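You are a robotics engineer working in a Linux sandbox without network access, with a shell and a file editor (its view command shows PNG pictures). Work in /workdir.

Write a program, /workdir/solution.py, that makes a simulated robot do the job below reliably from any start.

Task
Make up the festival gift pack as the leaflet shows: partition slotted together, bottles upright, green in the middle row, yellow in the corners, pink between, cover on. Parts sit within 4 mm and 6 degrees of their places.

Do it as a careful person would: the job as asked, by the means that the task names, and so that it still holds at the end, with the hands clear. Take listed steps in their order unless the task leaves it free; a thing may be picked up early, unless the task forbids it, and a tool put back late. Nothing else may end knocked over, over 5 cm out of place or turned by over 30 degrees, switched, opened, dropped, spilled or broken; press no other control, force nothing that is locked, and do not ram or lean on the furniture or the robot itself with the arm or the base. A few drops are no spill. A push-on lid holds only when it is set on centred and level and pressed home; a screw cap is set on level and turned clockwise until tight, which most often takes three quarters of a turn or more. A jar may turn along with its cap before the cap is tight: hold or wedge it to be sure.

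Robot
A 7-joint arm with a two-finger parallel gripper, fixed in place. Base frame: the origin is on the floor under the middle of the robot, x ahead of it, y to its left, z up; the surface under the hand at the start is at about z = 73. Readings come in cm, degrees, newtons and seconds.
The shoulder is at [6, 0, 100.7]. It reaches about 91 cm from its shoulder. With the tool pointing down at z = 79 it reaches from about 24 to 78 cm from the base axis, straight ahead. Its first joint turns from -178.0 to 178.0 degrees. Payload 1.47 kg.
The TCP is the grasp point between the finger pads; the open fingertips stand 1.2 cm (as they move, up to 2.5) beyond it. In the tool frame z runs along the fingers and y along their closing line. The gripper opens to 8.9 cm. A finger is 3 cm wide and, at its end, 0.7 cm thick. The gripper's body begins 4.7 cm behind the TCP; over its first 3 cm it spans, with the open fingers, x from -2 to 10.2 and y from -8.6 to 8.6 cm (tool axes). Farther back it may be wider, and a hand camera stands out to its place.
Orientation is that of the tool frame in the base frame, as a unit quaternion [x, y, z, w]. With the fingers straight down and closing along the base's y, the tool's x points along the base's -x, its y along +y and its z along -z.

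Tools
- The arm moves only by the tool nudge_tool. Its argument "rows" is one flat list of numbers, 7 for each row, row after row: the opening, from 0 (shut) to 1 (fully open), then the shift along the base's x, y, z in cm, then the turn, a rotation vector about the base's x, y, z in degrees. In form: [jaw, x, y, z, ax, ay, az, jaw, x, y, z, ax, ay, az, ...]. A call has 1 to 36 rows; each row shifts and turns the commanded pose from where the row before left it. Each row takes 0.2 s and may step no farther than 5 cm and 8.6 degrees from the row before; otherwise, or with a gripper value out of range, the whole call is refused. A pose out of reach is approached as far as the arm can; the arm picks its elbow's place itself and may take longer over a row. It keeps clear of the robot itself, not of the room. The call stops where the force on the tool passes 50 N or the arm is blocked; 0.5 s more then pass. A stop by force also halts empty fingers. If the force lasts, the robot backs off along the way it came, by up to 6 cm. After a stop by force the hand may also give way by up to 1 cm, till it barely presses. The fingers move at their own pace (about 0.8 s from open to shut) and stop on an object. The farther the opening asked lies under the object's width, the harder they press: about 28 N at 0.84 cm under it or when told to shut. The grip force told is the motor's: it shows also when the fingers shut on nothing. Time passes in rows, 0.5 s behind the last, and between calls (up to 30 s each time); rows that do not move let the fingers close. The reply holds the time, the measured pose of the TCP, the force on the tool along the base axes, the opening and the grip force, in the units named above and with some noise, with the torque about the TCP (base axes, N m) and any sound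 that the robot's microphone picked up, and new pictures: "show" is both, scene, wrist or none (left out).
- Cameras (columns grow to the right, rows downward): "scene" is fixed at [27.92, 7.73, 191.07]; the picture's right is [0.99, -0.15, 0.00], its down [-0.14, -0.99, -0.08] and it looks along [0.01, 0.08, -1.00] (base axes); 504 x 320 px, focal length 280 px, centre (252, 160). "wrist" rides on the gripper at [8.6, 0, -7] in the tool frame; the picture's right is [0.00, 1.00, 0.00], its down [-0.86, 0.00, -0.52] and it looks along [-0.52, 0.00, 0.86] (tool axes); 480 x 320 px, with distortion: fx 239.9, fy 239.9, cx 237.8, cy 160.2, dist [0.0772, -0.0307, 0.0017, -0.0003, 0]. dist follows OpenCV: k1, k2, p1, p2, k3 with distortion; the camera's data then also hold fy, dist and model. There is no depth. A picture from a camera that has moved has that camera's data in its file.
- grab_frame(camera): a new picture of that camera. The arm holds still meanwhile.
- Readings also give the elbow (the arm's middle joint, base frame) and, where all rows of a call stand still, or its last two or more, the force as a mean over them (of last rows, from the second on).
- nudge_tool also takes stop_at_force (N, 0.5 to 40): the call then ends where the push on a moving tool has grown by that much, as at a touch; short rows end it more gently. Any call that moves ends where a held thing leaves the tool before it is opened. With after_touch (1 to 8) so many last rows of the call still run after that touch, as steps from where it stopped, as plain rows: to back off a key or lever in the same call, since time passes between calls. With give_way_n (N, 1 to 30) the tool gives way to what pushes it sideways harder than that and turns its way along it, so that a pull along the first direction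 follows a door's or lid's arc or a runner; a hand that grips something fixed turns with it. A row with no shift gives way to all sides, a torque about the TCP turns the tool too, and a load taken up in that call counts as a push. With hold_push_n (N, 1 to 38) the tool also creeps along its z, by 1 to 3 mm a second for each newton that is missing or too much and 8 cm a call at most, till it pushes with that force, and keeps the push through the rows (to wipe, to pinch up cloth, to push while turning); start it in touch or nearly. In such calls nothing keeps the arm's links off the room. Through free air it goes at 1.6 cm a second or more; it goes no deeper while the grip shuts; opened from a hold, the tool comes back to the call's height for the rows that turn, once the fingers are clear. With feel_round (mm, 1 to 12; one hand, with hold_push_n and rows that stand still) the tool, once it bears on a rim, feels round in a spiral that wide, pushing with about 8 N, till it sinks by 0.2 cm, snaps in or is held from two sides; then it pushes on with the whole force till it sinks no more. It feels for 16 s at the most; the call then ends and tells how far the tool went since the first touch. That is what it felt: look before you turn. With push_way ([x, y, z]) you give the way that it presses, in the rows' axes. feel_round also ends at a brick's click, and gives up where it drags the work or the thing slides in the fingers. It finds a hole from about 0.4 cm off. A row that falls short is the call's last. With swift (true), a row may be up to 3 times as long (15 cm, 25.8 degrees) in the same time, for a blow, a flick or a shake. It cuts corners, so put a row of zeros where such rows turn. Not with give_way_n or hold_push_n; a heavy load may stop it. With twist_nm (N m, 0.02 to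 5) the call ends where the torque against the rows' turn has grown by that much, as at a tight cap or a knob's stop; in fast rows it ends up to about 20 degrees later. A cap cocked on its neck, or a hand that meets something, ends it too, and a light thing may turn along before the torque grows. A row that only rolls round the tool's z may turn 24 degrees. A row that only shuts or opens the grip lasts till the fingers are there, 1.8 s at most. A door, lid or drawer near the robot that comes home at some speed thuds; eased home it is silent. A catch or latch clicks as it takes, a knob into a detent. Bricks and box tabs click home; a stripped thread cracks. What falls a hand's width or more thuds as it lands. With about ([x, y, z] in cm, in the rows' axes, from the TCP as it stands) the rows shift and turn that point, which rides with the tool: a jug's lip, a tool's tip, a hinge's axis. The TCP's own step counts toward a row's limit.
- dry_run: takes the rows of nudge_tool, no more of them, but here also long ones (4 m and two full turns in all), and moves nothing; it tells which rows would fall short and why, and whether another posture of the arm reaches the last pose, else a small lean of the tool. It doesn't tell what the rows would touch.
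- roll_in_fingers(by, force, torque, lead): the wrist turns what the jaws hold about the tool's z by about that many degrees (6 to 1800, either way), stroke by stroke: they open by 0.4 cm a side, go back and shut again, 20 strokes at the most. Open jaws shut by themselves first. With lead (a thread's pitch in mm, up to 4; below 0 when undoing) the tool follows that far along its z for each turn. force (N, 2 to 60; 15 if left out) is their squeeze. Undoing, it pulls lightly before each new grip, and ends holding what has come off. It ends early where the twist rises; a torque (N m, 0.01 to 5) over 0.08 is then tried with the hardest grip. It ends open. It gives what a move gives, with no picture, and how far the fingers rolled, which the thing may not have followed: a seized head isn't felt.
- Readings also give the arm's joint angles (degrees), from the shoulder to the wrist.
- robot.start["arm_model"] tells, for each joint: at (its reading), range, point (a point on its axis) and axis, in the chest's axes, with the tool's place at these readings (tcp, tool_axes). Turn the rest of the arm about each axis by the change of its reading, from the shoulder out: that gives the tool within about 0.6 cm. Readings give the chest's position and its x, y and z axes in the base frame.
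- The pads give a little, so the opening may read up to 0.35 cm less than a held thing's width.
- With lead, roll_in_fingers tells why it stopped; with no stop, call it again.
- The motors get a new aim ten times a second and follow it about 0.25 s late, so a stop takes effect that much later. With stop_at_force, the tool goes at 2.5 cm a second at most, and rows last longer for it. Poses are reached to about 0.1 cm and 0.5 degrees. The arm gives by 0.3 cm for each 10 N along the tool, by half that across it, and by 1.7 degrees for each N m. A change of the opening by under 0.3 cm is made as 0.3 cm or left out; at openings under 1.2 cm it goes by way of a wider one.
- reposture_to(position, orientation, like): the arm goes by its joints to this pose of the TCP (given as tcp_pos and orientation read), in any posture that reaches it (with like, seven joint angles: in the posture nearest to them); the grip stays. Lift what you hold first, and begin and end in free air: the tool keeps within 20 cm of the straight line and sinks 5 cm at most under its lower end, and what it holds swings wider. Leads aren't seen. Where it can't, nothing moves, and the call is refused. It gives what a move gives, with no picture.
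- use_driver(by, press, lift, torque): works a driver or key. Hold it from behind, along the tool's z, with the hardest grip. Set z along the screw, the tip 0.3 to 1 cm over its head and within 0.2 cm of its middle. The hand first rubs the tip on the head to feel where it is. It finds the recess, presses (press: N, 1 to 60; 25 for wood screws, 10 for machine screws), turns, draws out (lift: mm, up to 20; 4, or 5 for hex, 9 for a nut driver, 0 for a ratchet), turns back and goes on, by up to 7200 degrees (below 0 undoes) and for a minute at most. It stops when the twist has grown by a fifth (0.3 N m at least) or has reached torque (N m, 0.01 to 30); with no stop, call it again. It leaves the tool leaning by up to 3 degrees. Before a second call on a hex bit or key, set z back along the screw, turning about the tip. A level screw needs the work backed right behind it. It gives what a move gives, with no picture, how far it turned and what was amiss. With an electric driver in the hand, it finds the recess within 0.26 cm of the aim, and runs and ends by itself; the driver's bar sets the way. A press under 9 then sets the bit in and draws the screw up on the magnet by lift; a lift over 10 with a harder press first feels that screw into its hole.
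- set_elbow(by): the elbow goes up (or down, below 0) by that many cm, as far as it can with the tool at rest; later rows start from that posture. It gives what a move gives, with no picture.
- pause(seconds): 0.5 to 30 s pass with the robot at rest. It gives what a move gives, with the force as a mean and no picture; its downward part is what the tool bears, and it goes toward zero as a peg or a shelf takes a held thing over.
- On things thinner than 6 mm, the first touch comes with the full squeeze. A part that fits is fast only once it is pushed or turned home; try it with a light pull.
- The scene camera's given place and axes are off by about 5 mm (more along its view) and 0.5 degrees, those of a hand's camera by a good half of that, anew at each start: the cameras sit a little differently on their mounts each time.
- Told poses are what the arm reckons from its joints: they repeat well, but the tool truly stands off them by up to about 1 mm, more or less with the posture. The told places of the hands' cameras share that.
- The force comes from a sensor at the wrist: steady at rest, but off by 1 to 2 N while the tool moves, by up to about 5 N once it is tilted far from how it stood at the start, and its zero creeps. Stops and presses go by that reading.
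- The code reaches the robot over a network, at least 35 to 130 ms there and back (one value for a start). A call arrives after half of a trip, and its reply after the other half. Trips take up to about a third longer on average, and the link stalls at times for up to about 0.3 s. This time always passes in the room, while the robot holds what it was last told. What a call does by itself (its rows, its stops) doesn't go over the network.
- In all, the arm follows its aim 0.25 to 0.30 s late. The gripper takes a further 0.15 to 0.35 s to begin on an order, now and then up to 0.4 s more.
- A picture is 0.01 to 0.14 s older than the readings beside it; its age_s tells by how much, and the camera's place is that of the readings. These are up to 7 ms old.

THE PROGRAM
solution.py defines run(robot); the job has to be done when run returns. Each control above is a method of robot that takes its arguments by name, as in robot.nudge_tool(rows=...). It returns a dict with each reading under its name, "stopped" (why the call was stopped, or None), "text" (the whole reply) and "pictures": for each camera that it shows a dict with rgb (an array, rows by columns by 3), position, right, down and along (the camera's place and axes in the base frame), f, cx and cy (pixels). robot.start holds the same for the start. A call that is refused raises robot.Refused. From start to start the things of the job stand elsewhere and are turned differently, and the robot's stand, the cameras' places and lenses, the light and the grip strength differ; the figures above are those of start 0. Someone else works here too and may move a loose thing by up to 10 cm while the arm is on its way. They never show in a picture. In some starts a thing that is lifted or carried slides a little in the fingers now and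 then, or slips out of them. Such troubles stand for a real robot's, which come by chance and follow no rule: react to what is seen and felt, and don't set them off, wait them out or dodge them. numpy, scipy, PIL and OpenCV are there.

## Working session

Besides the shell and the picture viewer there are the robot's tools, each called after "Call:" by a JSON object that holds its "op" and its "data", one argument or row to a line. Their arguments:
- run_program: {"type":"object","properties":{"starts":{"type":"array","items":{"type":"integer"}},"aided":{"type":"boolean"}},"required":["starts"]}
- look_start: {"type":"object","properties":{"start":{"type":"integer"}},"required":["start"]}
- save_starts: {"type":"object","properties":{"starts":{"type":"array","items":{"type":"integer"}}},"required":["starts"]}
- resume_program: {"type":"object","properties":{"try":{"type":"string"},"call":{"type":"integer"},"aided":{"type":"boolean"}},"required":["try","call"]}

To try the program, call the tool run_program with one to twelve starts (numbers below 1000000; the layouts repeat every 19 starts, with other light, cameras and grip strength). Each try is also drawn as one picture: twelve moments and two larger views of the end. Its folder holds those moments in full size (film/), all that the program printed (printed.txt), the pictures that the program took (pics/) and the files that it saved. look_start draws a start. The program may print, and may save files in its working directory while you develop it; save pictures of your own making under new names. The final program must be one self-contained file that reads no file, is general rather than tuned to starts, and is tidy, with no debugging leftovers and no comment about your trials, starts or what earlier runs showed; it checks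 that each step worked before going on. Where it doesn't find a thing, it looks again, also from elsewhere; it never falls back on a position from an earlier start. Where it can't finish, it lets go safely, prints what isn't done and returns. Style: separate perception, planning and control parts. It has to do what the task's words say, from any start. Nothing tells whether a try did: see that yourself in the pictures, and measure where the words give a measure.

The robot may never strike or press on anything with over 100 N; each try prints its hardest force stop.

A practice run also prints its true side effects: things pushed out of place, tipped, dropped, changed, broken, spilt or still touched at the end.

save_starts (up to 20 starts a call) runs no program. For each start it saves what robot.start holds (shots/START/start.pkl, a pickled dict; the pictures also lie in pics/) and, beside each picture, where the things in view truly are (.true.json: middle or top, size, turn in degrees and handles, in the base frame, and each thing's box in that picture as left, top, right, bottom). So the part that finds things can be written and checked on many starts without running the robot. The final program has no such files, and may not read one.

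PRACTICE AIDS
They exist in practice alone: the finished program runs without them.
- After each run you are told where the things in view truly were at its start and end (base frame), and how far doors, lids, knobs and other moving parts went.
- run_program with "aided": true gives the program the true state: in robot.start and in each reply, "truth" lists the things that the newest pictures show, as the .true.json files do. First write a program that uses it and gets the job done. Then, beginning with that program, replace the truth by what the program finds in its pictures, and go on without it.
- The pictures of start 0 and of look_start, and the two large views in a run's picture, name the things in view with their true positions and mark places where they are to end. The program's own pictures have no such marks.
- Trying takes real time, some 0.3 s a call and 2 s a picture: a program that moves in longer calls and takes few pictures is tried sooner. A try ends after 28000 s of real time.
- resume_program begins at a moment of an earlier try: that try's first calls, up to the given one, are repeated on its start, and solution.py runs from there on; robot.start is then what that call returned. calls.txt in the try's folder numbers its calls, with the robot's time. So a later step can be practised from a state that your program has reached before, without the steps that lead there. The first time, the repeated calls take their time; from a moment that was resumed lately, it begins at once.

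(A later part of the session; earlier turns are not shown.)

```bash
cd /workdir; cat src/a_head.py src/b_see.py
```

```text
"""Makes up the festival gift pack: partition, twelve bottles, cover.

Lengths are in cm, angles in degrees, forces in N. A pose is a 4 x 4 matrix in
the base frame. A part's own frame sits in the middle of its top face, with x
along its length and z up.
"""
import contextlib
import functools
import itertools
import math
from dataclasses import dataclass, replace

import cv2
import numpy as np
from scipy.ndimage import gaussian_filter1d, map_coordinates
from scipy.optimize import least_squares
from scipy.spatial.transform import Rotation

# =============================================================================
# The parts and the hand
# =============================================================================
TABLE_Z = 73.0                  # first guess; the base gives the true height
BOARD = 0.8                     # thickness of the boards that the parts wait on
BOARD_HALF = (13.0, 15.0)       # of the board with the rack and the cover
RACK_ON_BOARD = 9.4             # from its middle, toward the table's edge
COMB = 1.5                      # height of the rack's two rows of teeth
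COMB_HALF = (0.55, 5.5)
COMB_SPACING = 13.3

BASE_HEIGHT = 6.0               # the base's frame is level with its gold lip
BASE_DEPTH = 5.2
LIP_HALF = (10.45, 7.8)
LIP_SECTION = np.array([[0, 0], [0, -1.0], [0.3, 0], [0.6, -0.45], [0.6, -1.0]])
LEDGE_DEPTH = 1.0               # the cover stands on the ledge round the lip
PITCH = 5.3                     # from cell to cell

STRIP_COUNT = 5
STRIP_HEIGHT = 6.0
STRIP_THICKNESS = 0.3
STRIP_SPACING = 2.3             # in the rack
STRIP_TOPS = {                  # the stretches of each strip's upper edge
    'long': [(-10.25, -5.8), (-4.8, -0.5), (0.5, 4.8), (5.8, 10.25)],
    'short': [(-7.55, 7.55)],
}
STRIP_LENGTH = {'long': 20.7, 'short': 15.4}
STRIP_SLOTS = {                 # their middles, along the strip and up from its centre
    'long': [(-PITCH, 1.5), (0, 1.5), (PITCH, 1.5)],
    'short': [(-PITCH / 2, -1.5), (PITCH / 2, -1.5)],
}

BOTTLES_PER_COLOUR = 4
BOTTLE_HEIGHT = 12.4
BOTTLE_RADIUS = 2.25
CAP_HEIGHT = 1.8
CAP_RADIUS = 1.41               # at the rim of its top
CAP_ROUNDING = 0.1              # how far that rim lies under the top
BOTTLE_PROFILE = ([0, CAP_HEIGHT, 2.2, 5.0, BOTTLE_HEIGHT], [1.5, 1.5, 1.3, BOTTLE_RADIUS, BOTTLE_RADIUS])
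LABEL = (6.2, 10.2)             # from and to which depth under the top it reaches
COLOURS = ('green', 'pink', 'yellow')

COVER_HEIGHT = 9.0
COVER_HALF = (11.45, 8.8)
RIBBON_HALF_WIDTH = 1.1
KNOB_RADIUS = 1.85
KNOB_HEIGHT = 2.5

FULL_GAP = 8.88
FINGER_HALF_WIDTH = 1.5
FINGER_PROFILE = ([0, 0.85, 0.9, 4.3, 7.1],             # distances from its tip,
                  [0.75, 0.75, 1.42, 1.42, 4.4],        # its thickness there
                  [FINGER_HALF_WIDTH] * 2 + [1.0] * 3)  # and half its width
FINGERTIP = 2.45                # how far nearly shut fingers reach beyond the TCP


# =============================================================================
# Geometry
# =============================================================================
def frame(position=(0, 0, 0), yaw=0.0, turn=None):
    """The pose at a position, turned by yaw about z or by a Rotation."""
    pose = np.eye(4)
    if turn is None:
        turn = Rotation.from_euler('z', yaw, degrees=True)
    pose[:3, :3] = turn.as_matrix()
    pose[:3, 3] = position
    return pose


def small_move(six):
    """The pose for a shift and a rotation vector."""
    return frame(six[:3], turn=Rotation.from_rotvec(six[3:], degrees=True))


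def small_moves(sixes):
    """The poses for an array of shifts and rotation vectors."""
    poses = np.tile(np.eye(4), (len(sixes), 1, 1))
    poses[:, :3, :3] = Rotation.from_rotvec(sixes[:, 3:], degrees=True).as_matrix()
    poses[:, :3, 3] = sixes[:, :3]
    return poses


def rolled(angle):
    """The turn about x."""
    return small_move((0, 0, 0, angle, 0, 0))


def shifted(pose, shift):
    """The pose moved along the base's axes."""
    return frame(shift) @ pose


def raised(pose, height):
    return shifted(pose, (0, 0, height))


def inverse(pose):
    return np.linalg.inv(pose)


def transform(pose, points):
    return np.asarray(points, float) @ pose[:3, :3].T + pose[:3, 3]


def rotation_of(pose):
    return Rotation.from_matrix(pose[:3, :3])


def yaw_of(pose):
    """The yaw, taken from the y axis so that a lean about y doesn't change it."""
    return math.degrees(math.atan2(-pose[0, 1], pose[1, 1]))


def yaw_along(pose):
    """The yaw, taken from the x axis so that a roll about x doesn't change it."""
    return math.degrees(math.atan2(pose[1, 0], pose[0, 0]))


def tilt_of(pose):
    return math.degrees(math.acos(min(1.0, abs(pose[2, 2]))))


def roll_of(pose):
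    """How far a pose is turned about its own x axis."""
    return math.degrees(math.atan2(pose[2, 1], pose[2, 2]))


def wrap(angle, period=360.0):
    return (angle + period / 2) % period - period / 2


def normalised(vectors):
    return vectors / (np.linalg.norm(vectors, axis=-1, keepdims=True) + 1e-9)


def unit(angle):
    """The level unit vector at an angle from x."""
    return np.array([math.cos(math.radians(angle)), math.sin(math.radians(angle)), 0.0])


def nearest_way_round(pose, yaw):
    """The pose of a part whose two ends are alike, named so that its yaw is nearest to the one given."""
    return pose @ frame(yaw=180 * round(wrap(yaw - yaw_of(pose)) / 180))


def levelled(pose):
    return frame(pose[:3, 3], yaw_along(pose))


def apart(a, b):
    """The level distance between two poses."""
    return float(np.linalg.norm(a[:2, 3] - b[:2, 3]))


# =============================================================================
# Perception: the wrist camera
# =============================================================================
def tool_pose(reply):
    return frame(reply['tcp_pos'], turn=Rotation.from_quat(reply['orientation']))


def camera_axes(picture):
    return Rotation.from_matrix(np.column_stack([picture[k] for k in ('right', 'down', 'along')]))


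def past_bottles(eye, points, bottles):
    """Which lines of sight miss all of the bottles."""
    depths = np.linspace(0, BOTTLE_HEIGHT, 14)
    radii = np.interp(depths, *BOTTLE_PROFILE) + 0.2
    rays = points - eye
    clear = np.ones(len(points), bool)
    for bottle in bottles:
        axis = transform(bottle, np.outer(-depths, [0, 0, 1]))
        share = (axis[:, 2, None] - eye[2]) / np.minimum(rays[:, 2], -0.01)
        miss = np.linalg.norm(eye[:2] + share[..., None] * rays[:, :2] - axis[:, None, :2], axis=2)
        clear &= ~((miss < radii[:, None]) & (share > 0) & (share < 1.02)).any(0)
    return clear


def past_ribbon(eye, points, cover):
    """Which lines of sight miss the ribbon and the knob on the cover's top."""
    eye, points = transform(inverse(cover), eye), transform(inverse(cover), points)
    hits = np.abs(eye[:2] + (points - eye)[:, :2] * eye[2] / np.maximum(eye[2] - points[:, 2:], 0.01))
    return (hits.min(1) > RIBBON_HALF_WIDTH + 0.15) & (np.hypot(*hits.T) > KNOB_RADIUS + 1.0)


class Camera:
    """The wrist camera: its lens, its seat on the hand and its colour balance."""

    def __init__(self, reply):
        picture = reply['pictures']['wrist']
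        self.height, self.width = picture['rgb'].shape[:2]
        self.focal = np.array([picture['f'], picture.get('fy', picture['f'])], float)
        self.centre = np.array([picture['cx'], picture['cy']], float) - 0.5
        self.distortion = np.array(picture.get('dist', np.zeros(5)), float)
        self.told_mount = inverse(tool_pose(reply)) @ frame(picture['position'], turn=camera_axes(picture))
        self.correction = np.zeros(6)
        self.gain = np.ones(3)
        self.balance([picture['rgb']])

    @property
    def mount(self):
        return self.told_mount @ small_move(self.correction)

    def balance(self, images):
        """Sets the gains so that the room's greys come out as an even 0.5."""
        pixels = np.vstack([cv2.blur(image, (5, 5))[::4, ::4].reshape(-1, 3) for image in images]).astype(float)
        pixels = pixels[pixels.sum(1) >= np.median(pixels.sum(1))] + 1
        tint = np.log(pixels / pixels.mean(1, keepdims=True))
        off_grey = np.abs(tint - np.median(tint, 0)).sum(1)
        self.gain = 0.5 / np.median(pixels[off_grey <= np.median(off_grey)], 0)

    def pixels(self, points):
        """Where points, given in the camera's frame, fall in the picture."""
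        depth = np.maximum(points[..., 2], 1e-3)
        x, y = np.clip(points[..., 0] / depth, -1.4, 1.4), np.clip(points[..., 1] / depth, -1.1, 1.1)
        k1, k2, p1, p2, k3 = self.distortion
        r2 = x * x + y * y
        radial = 1 + r2 * (k1 + r2 * (k2 + r2 * k3))
        bent = np.stack([x * radial + 2 * p1 * x * y + p2 * (r2 + 2 * x * x),
                         y * radial + p1 * (r2 + 2 * y * y) + 2 * p2 * x * y], -1)
        return bent * self.focal + self.centre


class View:
    """One wrist picture with the pose that it was taken from."""

    def __init__(self, camera, reply):
        picture = reply['pictures']['wrist']
        self.camera = camera
        self.raw = picture['rgb']
        self.gap = reply['finger_gap']
        self.tool = frame(reply['tcp_pos'], turn=camera_axes(picture) * rotation_of(camera.told_mount).inv())
        self.bottles = []       # poses of the bottles that may be in the line of sight
        self.cover = None       # pose of the cover, if the view goes through it

    @property
    def rgb(self):
        return (self.raw * self.camera.gain).astype(np.float32)

    @property
    def eye(self):
        return self.tool @ self.camera.mount

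    def project(self, points):
        return self.camera.pixels(transform(inverse(self.eye), points))

    def rays(self, pixels):
        """The lines of sight through pixels, in the base's axes."""
        camera = self.camera
        flat = cv2.undistortPoints(((pixels - camera.centre) / camera.focal).reshape(-1, 1, 2), np.eye(3), camera.distortion)
        return np.insert(flat.reshape(pixels.shape), 2, 1, axis=-1) @ self.eye[:3, :3].T

    def clear_pixels(self):
        """The mask of the pixels that show the room and not the fingers."""
        mask = np.zeros(self.raw.shape[:2], np.uint8)
        mask[2:-2, 2:-2] = 1
        inner = self.gap / 2 - 0.15
        tip = np.interp(self.gap, [4.0, FULL_GAP], [FINGERTIP, 1.2]) + 0.15
        to_camera = inverse(self.camera.mount)
        for side in (1, -1):
            for levels in (((tip, 1.1), (tip - 3.5, 1.7)), ((tip - 3.5, 1.9), (-5.0, 4.5))):
                corners = [(x, side * y, z) for z, thick in levels for x in (-1.7, 1.7) for y in (inner, inner + thick)]
                hull = cv2.convexHull(self.camera.pixels(transform(to_camera, corners)).astype(np.int32))
                cv2.fillConvexPoly(mask, hull, 0)
        return mask

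    def sees(self, points):
        """Which points are in the picture and hidden by nothing that is known."""
        uv = self.project(points)
        seen = map_coordinates(self.clear_pixels(), [uv[:, 1], uv[:, 0]], order=0) > 0
        seen &= past_bottles(self.eye[:3, 3], points, self.bottles)
        if self.cover is not None:
            seen &= past_ribbon(self.eye[:3, 3], points, self.cover)
        return seen

    def plan(self, plane, half, step):
        """The picture laid out on a plane's x-y rectangle, and the mask of what it covers."""
        xs, ys = (np.arange(-round(h / step), round(h / step) + 1) * step for h in half)
        grid = np.stack([*np.meshgrid(xs, ys), np.zeros((len(ys), len(xs)))], -1)
        u, v = np.moveaxis(self.project(transform(plane, grid)).astype(np.float32), -1, 0)
        image = cv2.remap(self.rgb, u, v, cv2.INTER_LINEAR, borderMode=cv2.BORDER_REPLICATE)
        return image, cv2.remap(self.clear_pixels(), u, v, cv2.INTER_NEAREST) > 0

    def footprint(self, z):
        """A level plane and half sizes that take in most of what the picture shows at a height."""
        eye = self.eye
        height = eye[2, 3] - z
        rays = np.array([[x, y, 1] for x in (-1, 1) for y in (-0.67, 0.67)]) @ eye[:3, :3].T
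        plane = frame((*eye[:2, 3], z), yaw_of(self.tool))
        corners = (rays * height / np.maximum(-rays[:, 2:], 0.6)) @ plane[:3, :3]
        low, high = corners.min(0)[:2], corners.max(0)[:2]
        return plane @ frame((*(low + high) / 2, 0)), (high - low) / 2


# =============================================================================
# Perception: fitting a part's outline to the edges in the pictures
# =============================================================================
def brightness(rgb):
    return rgb.mean(-1)


def goldness(rgb):
    return rgb[..., 1] - rgb[..., 2]


def yellowness(rgb):
    return (rgb[..., 0] + rgb[..., 1]) / 2 - rgb[..., 2]


@dataclass
class Edges:
    """Points on a part's outline, with the outward normal and the tangent at each."""
    points: np.ndarray
    normals: np.ndarray
    tangents: np.ndarray

    @staticmethod
    def level(rows):
        points, normals = (np.array(column, float) for column in zip(*rows))
        return Edges(points, normals, np.cross(normals, [0, 0, 1]))

    def only(self, chosen):
        return Edges(self.points[chosen], self.normals[chosen], self.tangents[chosen])


@dataclass
class BaseShape:
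    """Both outlines of the gold lip, as far as the packed bottles leave them in sight."""
    bottles: list

    @staticmethod
    def feature(rgb):
        return goldness(rgb)

    def edges(self, eye):
        rows = []
        for side in range(4):
            out, along = unit(90 * side), unit(90 * side + 90)
            half, length = LIP_HALF[side % 2], LIP_HALF[1 - side % 2]
            section = LIP_SECTION + [half, 0]
            slopes = (section[:, 0] - eye @ out) / (eye[2] - section[:, 1])
            for (reach, z), sign in ((section[slopes.argmax()], 1), (section[slopes.argmin()], -1)):
                for t in np.arange(-length + 0.7, length - 0.6, 0.5):
                    at_rib = side % 2 == 0 and abs(abs(t) - PITCH / 2) < 1.3
                    if not (at_rib and sign < 0):
                        rows.append((out * reach + along * t + [0, 0, z], out * sign))
        edges = Edges.level(rows)
        return edges.only(past_bottles(eye, edges.points, self.bottles))


class CoverShape:
    """The ribbon's cross on the cover's top."""

    @staticmethod
    def feature(rgb):
        return yellowness(rgb)

    @staticmethod
    def edges(eye):
        rows = []
        for arm in range(4):
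            out, across = unit(90 * arm), unit(90 * arm + 90)
            for t in np.arange(3.0, COVER_HALF[arm % 2] - 0.4, 0.4):
                rows += [(out * t + across * side * RIBBON_HALF_WIDTH, across * side) for side in (1, -1)]
            if eye @ out < COVER_HALF[arm % 2] - 1.0:
                rows += [(out * COVER_HALF[arm % 2] + across * t, out) for t in (-0.6, -0.2, 0.2, 0.6)]
        return Edges.level(rows)


@dataclass
class StripShape:
    """The bright upper edge of a strip."""
    kind: str

    @staticmethod
    def feature(rgb):
        return brightness(rgb)

    def edges(self, eye):
        rows = []
        for start, end in STRIP_TOPS[self.kind]:
            for x in np.arange(start + 0.3, end - 0.2, 0.4):
                rows += [((x, side * STRIP_THICKNESS / 2, 0), (0, side, 0)) for side in (1, -1)]
            for y in (-0.05, 0, 0.05):
                rows += [((start, y, 0), (-1, 0, 0)), ((end, y, 0), (1, 0, 0))]
        return Edges.level(rows)


@dataclass
class CapShape:
    """The rim of a cap's top, or those of several caps."""
    centres: tuple = ((0, 0, 0),)

    @staticmethod
    def feature(rgb):
        return rgb

    def edges(self, eye):
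        return Edges.level([(centre + CAP_RADIUS * unit(angle) - [0, 0, CAP_ROUNDING], unit(angle))
                            for centre in self.centres for angle in range(0, 360, 6)])


@dataclass
class Trace:
    """Where a picture shows the edges that a pose predicts."""
    view: View
    sought: Edges               # in the part's frame
    found: Edges
    pixels: np.ndarray
    across: np.ndarray          # unit normals in the picture

    def errors(self, pose):
        return ((self.view.project(transform(pose, self.found.points)) - self.pixels) * self.across).sum(1)


def sample(image, uv):
    """A grey or colour image's values between its pixels."""
    if image.ndim == 3:
        return np.stack([sample(channel, uv) for channel in np.moveaxis(image, -1, 0)], -1)
    return map_coordinates(image, [uv[..., 1], uv[..., 0]], order=1, mode='nearest')


def trace(view, shape, pose, reach):
    """Seeks, within reach of each outline point, where the shape's feature falls off or its own colour ends."""
    eye = view.eye[:3, 3]
    edges = shape.edges(transform(inverse(pose), eye))
    edges = edges.only(view.sees(transform(pose, edges.points)))
    points = edges.points
    if not len(points):
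        return Trace(view, edges, edges, np.zeros((0, 2)), np.zeros((0, 2)))
    uv, ahead, outside = (view.project(transform(pose, points + 0.05 * d)) for d in (0, edges.tangents, edges.normals))
    across = (ahead - uv)[:, ::-1] * [1, -1]
    across *= np.sign(((outside - uv) * across).sum(1))[:, None] / (np.linalg.norm(across, axis=1)[:, None] + 1e-9)
    limit = np.maximum(1.5, reach * view.camera.focal[0] / np.linalg.norm(transform(pose, points) - eye, axis=1))
    steps = np.arange(-limit.max() - 2.5, limit.max() + 2.6, 0.25)
    line = uv[:, None] + steps[None, :, None] * across[:, None]
    feature = shape.feature(view.rgb)
    beside = across[:, None, ::-1] * [0.7, -0.7]
    profile = np.mean([sample(feature, line + k * beside) for k in (-1, 0, 1)], 0)
    if profile.ndim == 3:
        inside = profile[:, :4].mean(1, keepdims=True)
        change = np.linalg.norm(profile - inside, axis=2) / (np.linalg.norm(inside, axis=2) + 0.05)
        profile = -0.5 * np.tanh(change / 0.5)
    fall = -4 * gaussian_filter1d(profile, 2.5, axis=1, order=1)
    best = np.where(np.abs(steps) <= limit[:, None], fall, -1).argmax(1)
    before, peak, after = (fall[np.arange(len(best)), best + k] for k in (-1, 0, 1))
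    found = (peak > 0.008) & (peak >= before) & (peak >= after)
    offset = steps[best] + 0.125 * (before - after) / np.minimum(before - 2 * peak + after, -1e-9)
    return Trace(view, edges, edges.only(found), (uv + offset[:, None] * across)[found], across[found])


@dataclass
class Fit:
    """A fitted pose and how well the pictures bear it out."""
    pose: np.ndarray
    support: float              # the share of the outline in sight that lies on an edge, in x or y, whichever is worse
    matches: int
    doubt: np.ndarray           # the standard error of each of the six coordinates

    def holds(self, support=0.55, matches=25):
        return self.support > support and self.matches > matches


def fit(views, shape, pose, slack, reaches=(0.6, 0.3, 0.15)):
    """Moves a pose onto the edges; slack tells how free each of its own six coordinates is."""
    slack = np.array(slack, float)
    free = slack > 0
    move = np.zeros(6)

    def moved(values):
        move[free] = values
        return pose @ small_move(move)

    def errors(values):
        return np.hstack([t.errors(moved(values)) for t in traces] + [0.3 * values / slack[free]])

    values = np.zeros(free.sum())
    for reach in reaches:
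        traces = [trace(view, shape, moved(values), reach) for view in views]
        result = least_squares(errors, values, loss='cauchy', f_scale=max(0.5, 2.5 * reach), x_scale=slack[free])
        values = result.x
    matched = np.vstack([t.found.normals for t in traces])[np.abs(result.fun[:-len(values)]) < 0.9, :2]
    sought = np.vstack([t.sought.normals for t in traces])[:, :2]
    support = ((matched ** 2).sum(0) + 1) / ((sought ** 2).sum(0) + 1)
    doubt = np.zeros(6)
    doubt[free] = 0.5 * np.sqrt(np.diag(np.linalg.inv(result.jac.T @ result.jac + np.diag(0.25 / slack[free] ** 2))))
    return Fit(moved(values), support[free[:2]].min(), len(matched), doubt)


def calibrate(camera, views, base):
    """Finds the camera's true seat, and the base's pose, from views all round the empty base."""
    shape = BaseShape([])

    def apply(values):
        camera.correction = values[:6]
        return base @ frame(values[6:9], values[9])

    def errors(values):
        pose = apply(values)
        return np.hstack([t.errors(pose) for t in traces] + [0.75 * values[:6]])

    values = np.r_[camera.correction, np.zeros(4)]
    own = [fit([view], shape, base, (1, 1, 1, 0.5, 0.5, 2), (1.0, 0.5, 0.25)) for view in views]
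    traces = [trace(view, shape, f.pose, 0.15) for view, f in zip(views, own) if f.support > 0.5]
    for scale in (3.0, 0.5):
        values = least_squares(errors, values, loss='cauchy', f_scale=scale).x
    return fit(views, shape, apply(values), (1, 1, 1, 0, 0, 2), (0.15,))


# =============================================================================
# Perception: finding the parts
# =============================================================================
def top_hat(image, size):
    """What stands out as narrower than size pixels."""
    kernel = cv2.getStructuringElement(cv2.MORPH_ELLIPSE, (int(size) | 1, int(size) | 1))
    return cv2.morphologyEx(image, cv2.MORPH_TOPHAT, kernel)


def stencil(pattern, radius, step, yaw):
    """A matched filter, turned by yaw, for a pattern that gives (weight, region) pairs over x and y."""
    ticks = np.arange(-round(radius / step), round(radius / step) + 1) * step
    u, v = np.meshgrid(ticks, ticks)
    c, s = unit(yaw)[:2]
    return sum(weight * region / region.sum() for weight, region in pattern(c * u + s * v, c * v - s * u))


def match(image, plane, step, pattern, radius, yaws, count=1, spacing=3.0):
    """The best places of a pattern in a plan, as (score, pose), best first."""
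    scores = np.array([cv2.filter2D(image, -1, stencil(pattern, radius, step, yaw), borderType=cv2.BORDER_CONSTANT)
                       for yaw in yaws])
    best, turn = scores.max(0), scores.argmax(0)
    return [(score, plane @ frame((x, y, 0), yaws[turn[row, column]]))
            for score, x, y, row, column in peaks(best, step, count, spacing)]


def peaks(score, step, count, spacing):
    """The highest points of a score map, as (score, x, y, row, column)."""
    score, found = score.astype(np.float32), []
    for _ in range(count):
        _, value, _, (column, row) = cv2.minMaxLoc(score)
        found.append((value, (column - score.shape[1] // 2) * step, (row - score.shape[0] // 2) * step, row, column))
        cv2.circle(score, (column, row), round(spacing / step), -1.0, -1)
    return found


def lip_pattern(x, y):
    outside = np.maximum(np.abs(x) - LIP_HALF[0], np.abs(y) - LIP_HALF[1]) - 0.3
    return [(1, np.abs(outside) < 0.35), (-1, np.abs(np.abs(outside) - 1.1) < 0.3)]


def ribbon_pattern(x, y):
    x, y = np.abs(x), np.abs(y)
    off = np.minimum(x, y)
    within = (x < COVER_HALF[0]) & (y < COVER_HALF[1])
    beyond = ~within & (x < COVER_HALF[0] + 2.5) & (y < COVER_HALF[1] + 2.5) & (off < RIBBON_HALF_WIDTH)
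    return [(1, within & (off < RIBBON_HALF_WIDTH)), (-0.8, within & (off > 1.4) & (off < 2.4)), (-0.2, beyond)]


def rack_pattern(x, y):
    off = np.abs(wrap(y, STRIP_SPACING))
    within = (np.abs(x) < 7.5) & (np.abs(y) < 2.5 * STRIP_SPACING)
    return [(1, within & (off < 0.25)), (-1, within & (off > 0.55))]


def strip_pattern(kind):
    end = STRIP_TOPS[kind][-1][1]

    def pattern(x, y):
        on_top = np.any([(x > low) & (x < high) for low, high in STRIP_TOPS[kind]], 0)
        on_line = np.abs(y) < STRIP_THICKNESS / 2
        beside = on_top & (np.abs(np.abs(y) - 0.5) < 0.15)
        past = [(-0.6, on_line & (side * x > end + 0.3) & (side * x < end + 2.0)) for side in (1, -1)]
        return [(1, on_line & on_top), (-1, beside)] + past
    return pattern


def find_base(view, z, yaw=0.0, bottles=()):
    """The base anywhere in a view, its lip at about height z and its ends nearest to yaw, or None."""
    step = 0.3
    plane, half = view.footprint(z)
    image, known = view.plan(plane, half, step)
    red, green, blue = np.moveaxis(cv2.GaussianBlur(image, (0, 0), 1.0), -1, 0)
    maroon = cv2.dilate(((red > 1.35 * green) & (blue > 0.85 * green)).astype(np.uint8), np.ones((7, 7), np.uint8))
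    lip = np.clip(top_hat(goldness(image), 1.6 / step) / 0.12, 0, 1) * maroon * known
    for score, pose in match(lip, plane, step, lip_pattern, 15.0, np.arange(0, 180, 3.0), count=2):
        if score > 0.12:
            found = fit([view], BaseShape(bottles), nearest_way_round(pose, yaw), (1, 1, 0.5, 0, 0, 3), (0.8, 0.4, 0.15))
            if found.holds(matches=50) and found.doubt[:2].max() < 0.05:
                return found
    return None


def find_cover(view, z):
    """The cover anywhere in a view, its top at about height z, or None."""
    step = 0.3
    plane, half = view.footprint(z)
    image, known = view.plan(plane, half, step)
    ribbon = np.clip(top_hat(goldness(image), 4.0 / step) / 0.15, 0, 1) * known
    for score, pose in match(ribbon, plane, step, ribbon_pattern, 14.5, np.arange(0, 180, 3.0), count=2):
        if score > 0.25:
            fits = [fit([view], CoverShape, pose @ frame(yaw=turn), (1, 1, 0.5, 0, 0, 3), (0.8, 0.4, 0.15))
                    for turn in (0, 90)]
            found = max(fits, key=lambda f: f.support)
            if found.holds(0.65, 70):
                return found
    return None


def strip_ridges(image, known, step):
    """How much each point of a plan looks like the narrow tan edge of a strip."""
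    red, green, blue = np.moveaxis(cv2.GaussianBlur(image, (0, 0), 0.1 / step), -1, 0)
    tan = (red > 1.12 * blue) & (green > 1.03 * blue) & (red > green) & (red < 1.5 * green)
    grey = (red < 1.1 * blue) & (red > 0.25)
    return np.clip(top_hat(brightness(image) * np.where(grey, 0.5, 1).astype(np.float32), 0.9 / step) / 0.12, 0, 1) * tan * known


def find_rack(view, z):
    """The pose of the middle of the row of strips in a view, as (score, pose), or None."""
    step = 0.2
    plane, half = view.footprint(z)
    ridges = strip_ridges(*view.plan(plane, half, step), step)
    (score, pose), = match(ridges, plane, step, rack_pattern, 9.6, np.arange(0, 180, 3.0))
    return (score, pose) if score > 0.5 else None


def find_strips(view, near, half, turn):
    """The standing strips round a pose, turned from it by up to turn, as (kind, pose)."""
    step = 0.1
    ridges = strip_ridges(*view.plan(near, np.add(half, 12.5), step), step)
    yaws = np.arange(-turn, turn + 0.1, 1.5)
    guesses = [(score, kind, pose) for kind in STRIP_TOPS
               for score, pose in match(ridges, near, step, strip_pattern(kind), 12.5, yaws, count=12, spacing=1.5)]
    strips = []
    for score, kind, pose in sorted(guesses, key=lambda guess: -guess[0]):
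        offsets = [transform(inverse(other), pose[:3, 3]) for _, other in strips]
        if score > 0.3 and not any(abs(y) < 0.9 and abs(x) < 15 for x, y, _ in offsets):
            strips.append((kind, pose))
    return strips


def colour_masks(rgb):
    """Where an image has each of the bottles' colours, in the order of COLOURS."""
    red, green, blue = np.moveaxis(rgb, -1, 0)
    return np.array([(green > 1.2 * red) & (green > 1.1 * blue),
                     (red > 1.3 * green) & (blue > 1.1 * green),
                     (green > 1.85 * blue) & (red > green) & (red < 1.5 * green)]) & (rgb.max(-1) > 0.12)


def cap_scores(view, plane, half, step):
    """For each point of a plan, how well a plain disc of a cap's size fits there: a map for each colour."""
    image, known = view.plan(plane, half, step)
    image = cv2.GaussianBlur(image, (0, 0), 0.08 / step)
    size = round(1.4 / step) | 1
    middle = cv2.blur(image, (size, size))
    level = np.linalg.norm(middle, axis=-1) + 0.05

    def difference(offset):
        shift = np.float32([[1, 0, -offset[0] / step], [0, 1, -offset[1] / step]])
        there = cv2.warpAffine(image, shift, known.shape[::-1], borderMode=cv2.BORDER_REPLICATE)
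        return np.linalg.norm(there - middle, axis=-1) / level

    def evidence(out):
        inside, outside = difference(out * (CAP_RADIUS - 0.42)), difference(out * (CAP_RADIUS + 0.33))
        return np.clip(outside / 0.15, 0, 1) - np.clip(inside / 0.2 - 0.4, 0, 1)

    whole = cv2.erode(known.astype(np.uint8), np.ones((2 * size, 2 * size), np.uint8))
    return np.mean([evidence(unit(angle)) for angle in range(0, 360, 20)], 0) * whole * colour_masks(middle)


def find_caps(views, plane, half):
    """The caps near a plane's height, as (colour, Fit). Of several views, at least two have to show each."""
    step = 0.15
    maps = [cap_scores(view, plane, half, step) for view in views]
    slack = (1, 1, 0.5 if len(views) > 1 else 0, 0, 0, 0)
    caps = []
    for colour, scores in zip(COLOURS, zip(*maps)):
        widened = [(cv2.dilate(score, np.ones((5, 5), np.uint8)) + score) / 2 for score in scores]
        for score, x, y, _, _ in peaks(np.sort(widened, 0)[-2:].min(0), step, 8, 2.5):
            if score > 0.6:
                found = fit(views, CapShape(), plane @ frame((x, y, 0)), slack, (0.3, 0.15))
                if found.holds():
                    caps.append((colour, found))
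    return caps


def fit_cap(views, guess):
    """The best fit of one cap, from starts all round a guess."""
    starts = [guess] + [shifted(guess, 0.5 * unit(angle)) for angle in range(0, 360, 60)]
    return max((fit(views, CapShape(), start, (0.5, 0.5, 0.5, 0, 0, 0), (0.4, 0.2, 0.1)) for start in starts),
               key=lambda found: found.support)


def colour_at(view, pose):
    """Which of the bottles' colours a view shows at a pose, or None."""
    masks = colour_masks(view.plan(pose, (0.6, 0.6), 0.15)[0].mean((0, 1)))
    return COLOURS[masks.argmax()] if masks.any() else None
```

```bash
cd /workdir; cat src/b_stray.py src/b_bottle.py
```

```text
# =============================================================================
# Perception: finding a strip that has fallen, whichever way it lies
# =============================================================================
class Patches:
    """A view's colours, and how much each of its pixels looks like the stuff that is sought."""

    def __init__(self, view, stuff):
        image = cv2.GaussianBlur(view.rgb, (0, 0), 0.7)
        self.view, self.eye = view, view.eye[:3, 3]
        self.layers = np.dstack([np.log(image + 0.03), stuff(image), view.clear_pixels()]).astype(np.float32)

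    def at(self, points):
        """The colour at each point of a table of points, how like the stuff it is, and whether it is in sight."""
        parts = np.array_split(self.view.project(points).astype(np.float32), len(points) // 30000 + 1)
        values = np.vstack([cv2.remap(self.layers, uv, None, cv2.INTER_LINEAR) for uv in parts])
        return values[..., :3], values[..., 3] * values[..., 4], values[..., 4]


def polish(scores, pose, depth, spread, margins):
    """The best pose near a guess, by a random search about a point at a depth in the part that narrows down."""
    middle, random = frame((0, 0, -depth)), np.random.default_rng(0)
    mean, spread = np.zeros(6), np.diag(spread) ** 2
    for margin in np.linspace(*margins, 8):
        moves = random.multivariate_normal(mean, spread, 250)
        best = moves[np.argsort(scores(pose @ middle @ small_moves(moves) @ inverse(middle), margin))[-20:]]
        mean, spread = best.mean(0), 0.3 * spread + 0.8 * np.cov(best.T)
    return pose @ middle @ small_move(mean) @ inverse(middle)


def likeness(colour, other, scale=0.4):
    return 1 / (1 + ((colour - other) ** 2).sum(-1) / scale ** 2)


def like_card(image):
    red, green, blue = np.moveaxis(cv2.blur(image, (3, 3)) + 0.01, -1, 0)
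    return np.clip(1.8 - np.hypot((green / red - 0.875) / 0.05, (blue / red - 0.675) / 0.09), 0, 1)


class CardMap(Patches):
    """Where a view shows the strips' card."""

    def __init__(self, view):
        super().__init__(view, like_card)

    def borders(self, inside, outside, own=None):
        """For pairs of points, how clearly the first is on card, of a strip's own colour, and the second off it."""
        (colour, card, _), (other, _, seen) = self.at(inside), self.at(outside)
        return card * seen * (1 - likeness(colour, other, 0.15)) * (1 if own is None else likeness(colour, own))

    def segments(self):
        """The straight edges beside card, as pairs of lines of sight."""
        red, _, blue, _, _ = np.moveaxis(self.layers, -1, 0)
        images = [np.clip(image, 0, 255).astype(np.uint8) for image in (255 + 110 * red, 50 + 300 * (red - blue))]
        ends = np.vstack([cv2.createLineSegmentDetector().detect(image)[0] for image in images]).reshape(-1, 2, 2)
        near = cv2.dilate(self.layers[..., 3], np.ones((5, 5), np.uint8)) * self.layers[..., 4]
        return self.view.rays(ends[(np.linalg.norm(ends[:, 0] - ends[:, 1], axis=1) > 16) & (sample(near, ends.mean(1)) > 0.5)])


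def line_scores(maps, lines):
    """How well the views bear out that card ends at each of some lines in space."""
    along = lines[:, 1] - lines[:, 0]
    points = lines[:, :1] + np.linspace(0.1, 0.9, 6)[:, None] * along[:, None]
    scores = []
    for seen in maps:
        aside = 0.15 * normalised(np.cross(along, lines[:, 0] - seen.eye))[:, None]
        scores.append(np.max([seen.borders(points - side * aside, points + side * aside).mean(1) for side in (1, -1)], 0))
    return np.sort(scores, 0)[1:].mean(0)


def card_lines(maps, table):
    """The straight edges of card over the table, as pairs of points."""
    segments = [seen.segments() for seen in maps]
    planes = np.vstack([np.c_[np.cross(rays[:, 0], rays[:, 1]), -np.cross(rays[:, 0], rays[:, 1]) @ seen.eye]
                        for seen, rays in zip(maps, segments)])
    best = []
    for seen, rays in ((seen, rays) for seen, own in zip(maps, segments) for rays in own):
        lines = seen.eye - (planes @ np.r_[seen.eye, 1] / (rays @ planes[:, :3].T + 1e-12)).T[..., None] * rays
        along = lines[:, 1] - lines[:, 0]
        length = np.linalg.norm(along, axis=1)
        lines = lines[(np.abs(lines[..., 2] - table - 6) < 6.5).all(1) & (length < 21.5) & (np.abs(along[:, 2]) < 0.6 * length)]
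        if len(lines):
            scores = line_scores(maps, lines)
            best.append((scores.max() * np.linalg.norm(rays[0] - rays[1]) ** 0.5, lines[scores.argmax()]))
    kept = []
    for _, line in sorted(best, key=lambda entry: -entry[0]):
        if all(np.linalg.norm(np.cross(line - a, normalised(b - a)), axis=1).max() > 0.45 for a, b in kept):
            kept.append(line)
    return kept[:80]


def strips_along(line, kind, table):
    """All poses of a strip over the table that have the line on one of their long edges."""
    along = normalised(line[1] - line[0])
    across = normalised(np.cross([0, 0, 1], along))
    pose = frame(line.mean(0), turn=Rotation.from_matrix(np.column_stack([along, across, np.cross(along, across)])))
    room = max(0.0, STRIP_LENGTH[kind] - np.linalg.norm(line[1] - line[0])) / 2 + 0.3
    moves = small_moves(np.array([(x, 0, 0, roll, 0, 0) for x in np.arange(-room, room, 0.35) for roll in range(-120, 121, 12)]))
    poses = np.vstack([pose @ moves, pose @ moves @ frame((0, 0, STRIP_HEIGHT))])
    return poses[np.minimum(poses[:, 2, 3], poses[:, 2, 3] - STRIP_HEIGHT * poses[:, 2, 2]) > table - 0.5]


def face_outline(kind):
    """Points round a strip's face with their outward normals, as groups: top, bottom, ends and slots."""
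    half, slots = STRIP_LENGTH[kind] / 2, STRIP_SLOTS[kind]
    xs = [x for x in np.linspace(0.8 - half, half - 0.8, 10) if all(abs(x - slot) > 0.6 for slot, _ in slots)]
    groups = [[((x, 0, 3 * side), (0, 0, side)) for x in xs] for side in (1, -1)]
    groups.append([((side * half, 0, z), (side, 0, 0)) for side in (1, -1) for z in (-2, -0.7, 0.7, 2)])
    groups.append([((x - side * 0.23, 0, z + dz), (side, 0, 0)) for x, z in slots for side in (1, -1) for dz in (-0.9, 0, 0.9)])
    return [(np.array(group)[:, 0] - [0, 0, STRIP_HEIGHT / 2], np.array(group)[:, 1]) for group in groups]


def strip_scores(maps, kind, poses, margin):
    """How well the views bear out each pose: a plain face of card that ends within a margin of the outline."""
    axes, scores = poses[:, :3, :3].transpose(0, 2, 1), []
    outline = face_outline(kind)
    within = np.vstack([outline[0][0] - [0, 0, depth] for depth in (0.7, 2.0, 3.3)])
    for seen in maps:
        facing = np.sign(((seen.eye - poses[:, :3, 3]) * axes[:, 1]).sum(1, keepdims=True))
        face = (poses[:, :3, 3] + facing * axes[:, 1] * STRIP_THICKNESS / 2)[:, None]
        colour, card, _ = seen.at(face + within @ axes)
        own = np.median(colour, 1, keepdims=True)
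        groups = [seen.borders(*(face + (points + side * margin * normals) @ axes for side in (-1, 1)), own).mean(1)
                  for points, normals in outline]
        scores.append(np.sqrt(groups).mean(0) ** 2 * (card * likeness(colour, own)).mean(1))
    return np.sort(scores, 0)[-3:].mean(0)


def polish_strip(maps, kind, pose):
    """The best pose of a strip near a guess, as (score, pose)."""
    scores = functools.partial(strip_scores, maps, kind)
    pose = polish(scores, pose, STRIP_HEIGHT / 2, (0.4, 0.4, 0.4, 10, 2.5, 2.5), (0.35, 0.18))
    return scores(pose[None], 0.25)[0], pose


def find_fallen_strips(views, kind, table):
    """The likeliest poses of a strip in several views, as (score, pose), best first."""
    maps = [CardMap(view) for view in views]
    candidates = []
    for line in card_lines(maps, table):
        poses = strips_along(line, kind, table)
        if len(poses):
            scores = strip_scores(maps, kind, poses, 0.3)
            candidates += [(scores[k], poses[k]) for k in scores.argsort()[-50:]]
    if not candidates:
        return []
    (scores, poses), found = map(np.array, zip(*candidates)), []
    middles = poses[:, :3, 3] - poses[:, :3, 2] * STRIP_HEIGHT / 2
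    for _ in range(10):
        best = scores.argmax()
        found.append(polish_strip(maps, kind, poses[best]))
        scores[(np.linalg.norm(middles - middles[best], axis=1) < 1.5) & (poses[:, :3, 2] @ poses[best, :3, 2] > 0.8)] = 0
    return sorted(found, key=lambda entry: -entry[0])


EDGE_SLACK = (0, 0.2, 0.3, 0, 1, 1)


def measure_strip(views, kind, guess):
    """A fallen strip's score and exact pose, or None for the pose. An upright strip shows its upper edge best."""
    score, pose = polish_strip([CardMap(view) for view in views], kind, guess)
    edge = fit(views, StripShape(kind), pose, EDGE_SLACK, (0.3, 0.15))
    note('measured', score, roll_of(pose), transform(pose, (0, 0, -3)), pose, edge)
    if abs(roll_of(pose)) < 60 and edge.holds(0.4 if score > 0.4 else 0.55) and score > 0.15:
        ends = fit(views, StripShape(kind), edge.pose, (0.3, 0, 0, 0, 0, 0), (0.3, 0.15))
        note('ends', ends, (inverse(edge.pose) @ ends.pose)[0, 3])
        pose = ends.pose if ends.holds() else edge.pose
        return score, pose if score > 0.3 else pose @ rolled(-roll_of(pose))    # a dim face doesn't tell the roll
    return score, pose if score > 0.4 else None


def sort_rack(views, rack):
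    """The strips that stand properly in the rack and those that stand askew, each as (kind, pose)."""
    standing, askew = [], []
    for kind, pose in find_strips(views[0], rack, (6, 6), 6):
        found = fit(views, StripShape(kind), pose, (0, 0.3, 0.5, 0, 2, 2), (0.5, 0.3, 0.15))
        note('rack', kind, found)
        level = abs(found.pose[2, 3] - rack[2, 3]) < 0.35 and tilt_of(found.pose) < 2.0
        (standing if found.holds() and level else askew).append((kind, found.pose))
    return standing, askew


def shows_strip(views, kind, score, pose):
    """Whether a candidate is worth a closer look: its face shows well, or it stands and its upper edge does."""
    if score > 0.3:
        return True
    return score > 0.12 and abs(roll_of(pose)) < 60 and fit(views, StripShape(kind), pose, EDGE_SLACK, (0.3, 0.15)).holds(0.7)


def is_another(score, pose, known):
    """Whether a strip is none of those known: no long edge of it lies on an upper edge of theirs, or it clearly leans."""
    if score > 0.45 and abs(roll_of(pose)) > 15:
        return True
    edges = [[(x, 0, z) for x in (-6, 6)] for z in (0, -STRIP_HEIGHT)]
    return not any((np.linalg.norm(transform(inverse(other) @ pose, edges)[..., 1:], axis=2) < 0.5).all(1).any() for other in known)


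# =============================================================================
# Perception: finding a bottle that has fallen, whichever way it lies
# =============================================================================
class BottleMap(Patches):
    """Where a view shows a bottle's colour, but for wide patches and the bottles that are known to stand."""

    def __init__(self, view, colour, standing):
        def stuff(image):
            mask = colour_masks(image)[COLOURS.index(colour)].astype(np.uint8)
            mask = cv2.morphologyEx(mask, cv2.MORPH_CLOSE, np.ones((5, 5), np.uint8))
            for pose, depth in itertools.product(standing, np.arange(0, BOTTLE_HEIGHT, 0.5)):
                ring = [(np.interp(depth, *BOTTLE_PROFILE) + 0.2) * unit(angle) - [0, 0, depth] for angle in range(0, 360, 30)]
                cv2.fillConvexPoly(mask, view.project(transform(pose, ring)).round().astype(np.int32), 0)
            return cv2.GaussianBlur(top_hat(mask, 55).astype(np.float32), (0, 0), 1.0)

        super().__init__(view, stuff)

    def borders(self, points, outward):
        """How clearly the colour ends at some points."""
        (_, inside, _), (_, outside, seen) = self.at(points - outward), self.at(points + outward)
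        return inside * (seen - outside)


def bottle_scores(maps, poses, margin):
    """How well the views bear out each pose: the colour ends within a margin of the outline, and at the label."""
    depths = np.array([0.4, 1.3, 2.9, 4.0, LABEL[0] - 0.8, LABEL[1] + 0.7, BOTTLE_HEIGHT - 0.5, 0, BOTTLE_HEIGHT, np.mean(LABEL)])
    radii = np.interp(depths, *BOTTLE_PROFILE)[:, None]
    axes = poses[:, None, :3, 2]
    centres = poses[:, None, :3, 3] - depths[:, None] * axes
    scores = []
    for seen in maps:
        sight = normalised(centres - seen.eye)
        across = normalised(np.cross(axes, sight))
        toward = np.cross(axes, across)
        along = np.cross(sight, across)
        sides = np.mean([seen.borders(centres + side * radii * across, side * margin * across) for side in (1, -1)], 0)
        rim = radii * toward * np.sign((toward * along).sum(-1, keepdims=True))
        ends = [seen.borders((centres + side * rim)[:, [k]], side * margin * along[:, [k]])[:, 0] for k, side in ((7, 1), (8, -1))]
        _, coloured, in_sight = seen.at((centres + radii * toward)[:, 9:])
        groups = [sides[:, :2].mean(1), sides[:, 2:5].mean(1), sides[:, 5:7].mean(1), *ends, (in_sight - 0.7 * coloured)[:, 0]]
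        scores.append(np.sqrt(np.maximum(groups, 0)).mean(0) ** 2)
    return np.sort(scores, 0)[-round(0.6 * len(maps)):].mean(0)


def polish_bottle(maps, pose):
    """The best pose of a bottle near a guess, as (score, pose)."""
    scores = functools.partial(bottle_scores, maps)
    pose = polish(scores, pose, BOTTLE_HEIGHT / 2, (0.6, 0.6, 0.8, 9, 9, 0), (0.6, 0.25))
    return scores(pose[None], 0.5)[0], pose


def find_fallen_bottle(maps, spot):
    """The likeliest pose of a bottle round a spot on the table, as (score, pose)."""
    grid = spot + np.stack(np.meshgrid(np.arange(-28, 28.0), np.arange(-28, 28.0), np.arange(2, 21.0)), -1).reshape(-1, 3)
    filled = np.sort([seen.at(grid[:, None] + 0.7 * np.vstack([np.eye(3), -np.eye(3)]))[1].mean(1) for seen in maps], 0)[1:].mean(0)
    leans = small_moves(np.array([(0, 0, 0, *tilt * unit(angle)) for tilt in range(0, 121, 12) for angle in range(0, 360, 12)]))
    found = []
    for _ in range(12):
        point = grid[filled.argmax()]
        filled[np.linalg.norm(grid - point, axis=1) < 2.5] = 0
        poses = np.vstack([frame(point) @ leans @ frame((0, 0, depth)) for depth in (1.0, 2.5, 4.0, 5.2, 11.3)])
        found.append(polish_bottle(maps, poses[bottle_scores(maps, poses, 0.8).argmax()]))
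    return polish_bottle(maps, max(found, key=lambda entry: entry[0])[1])
```

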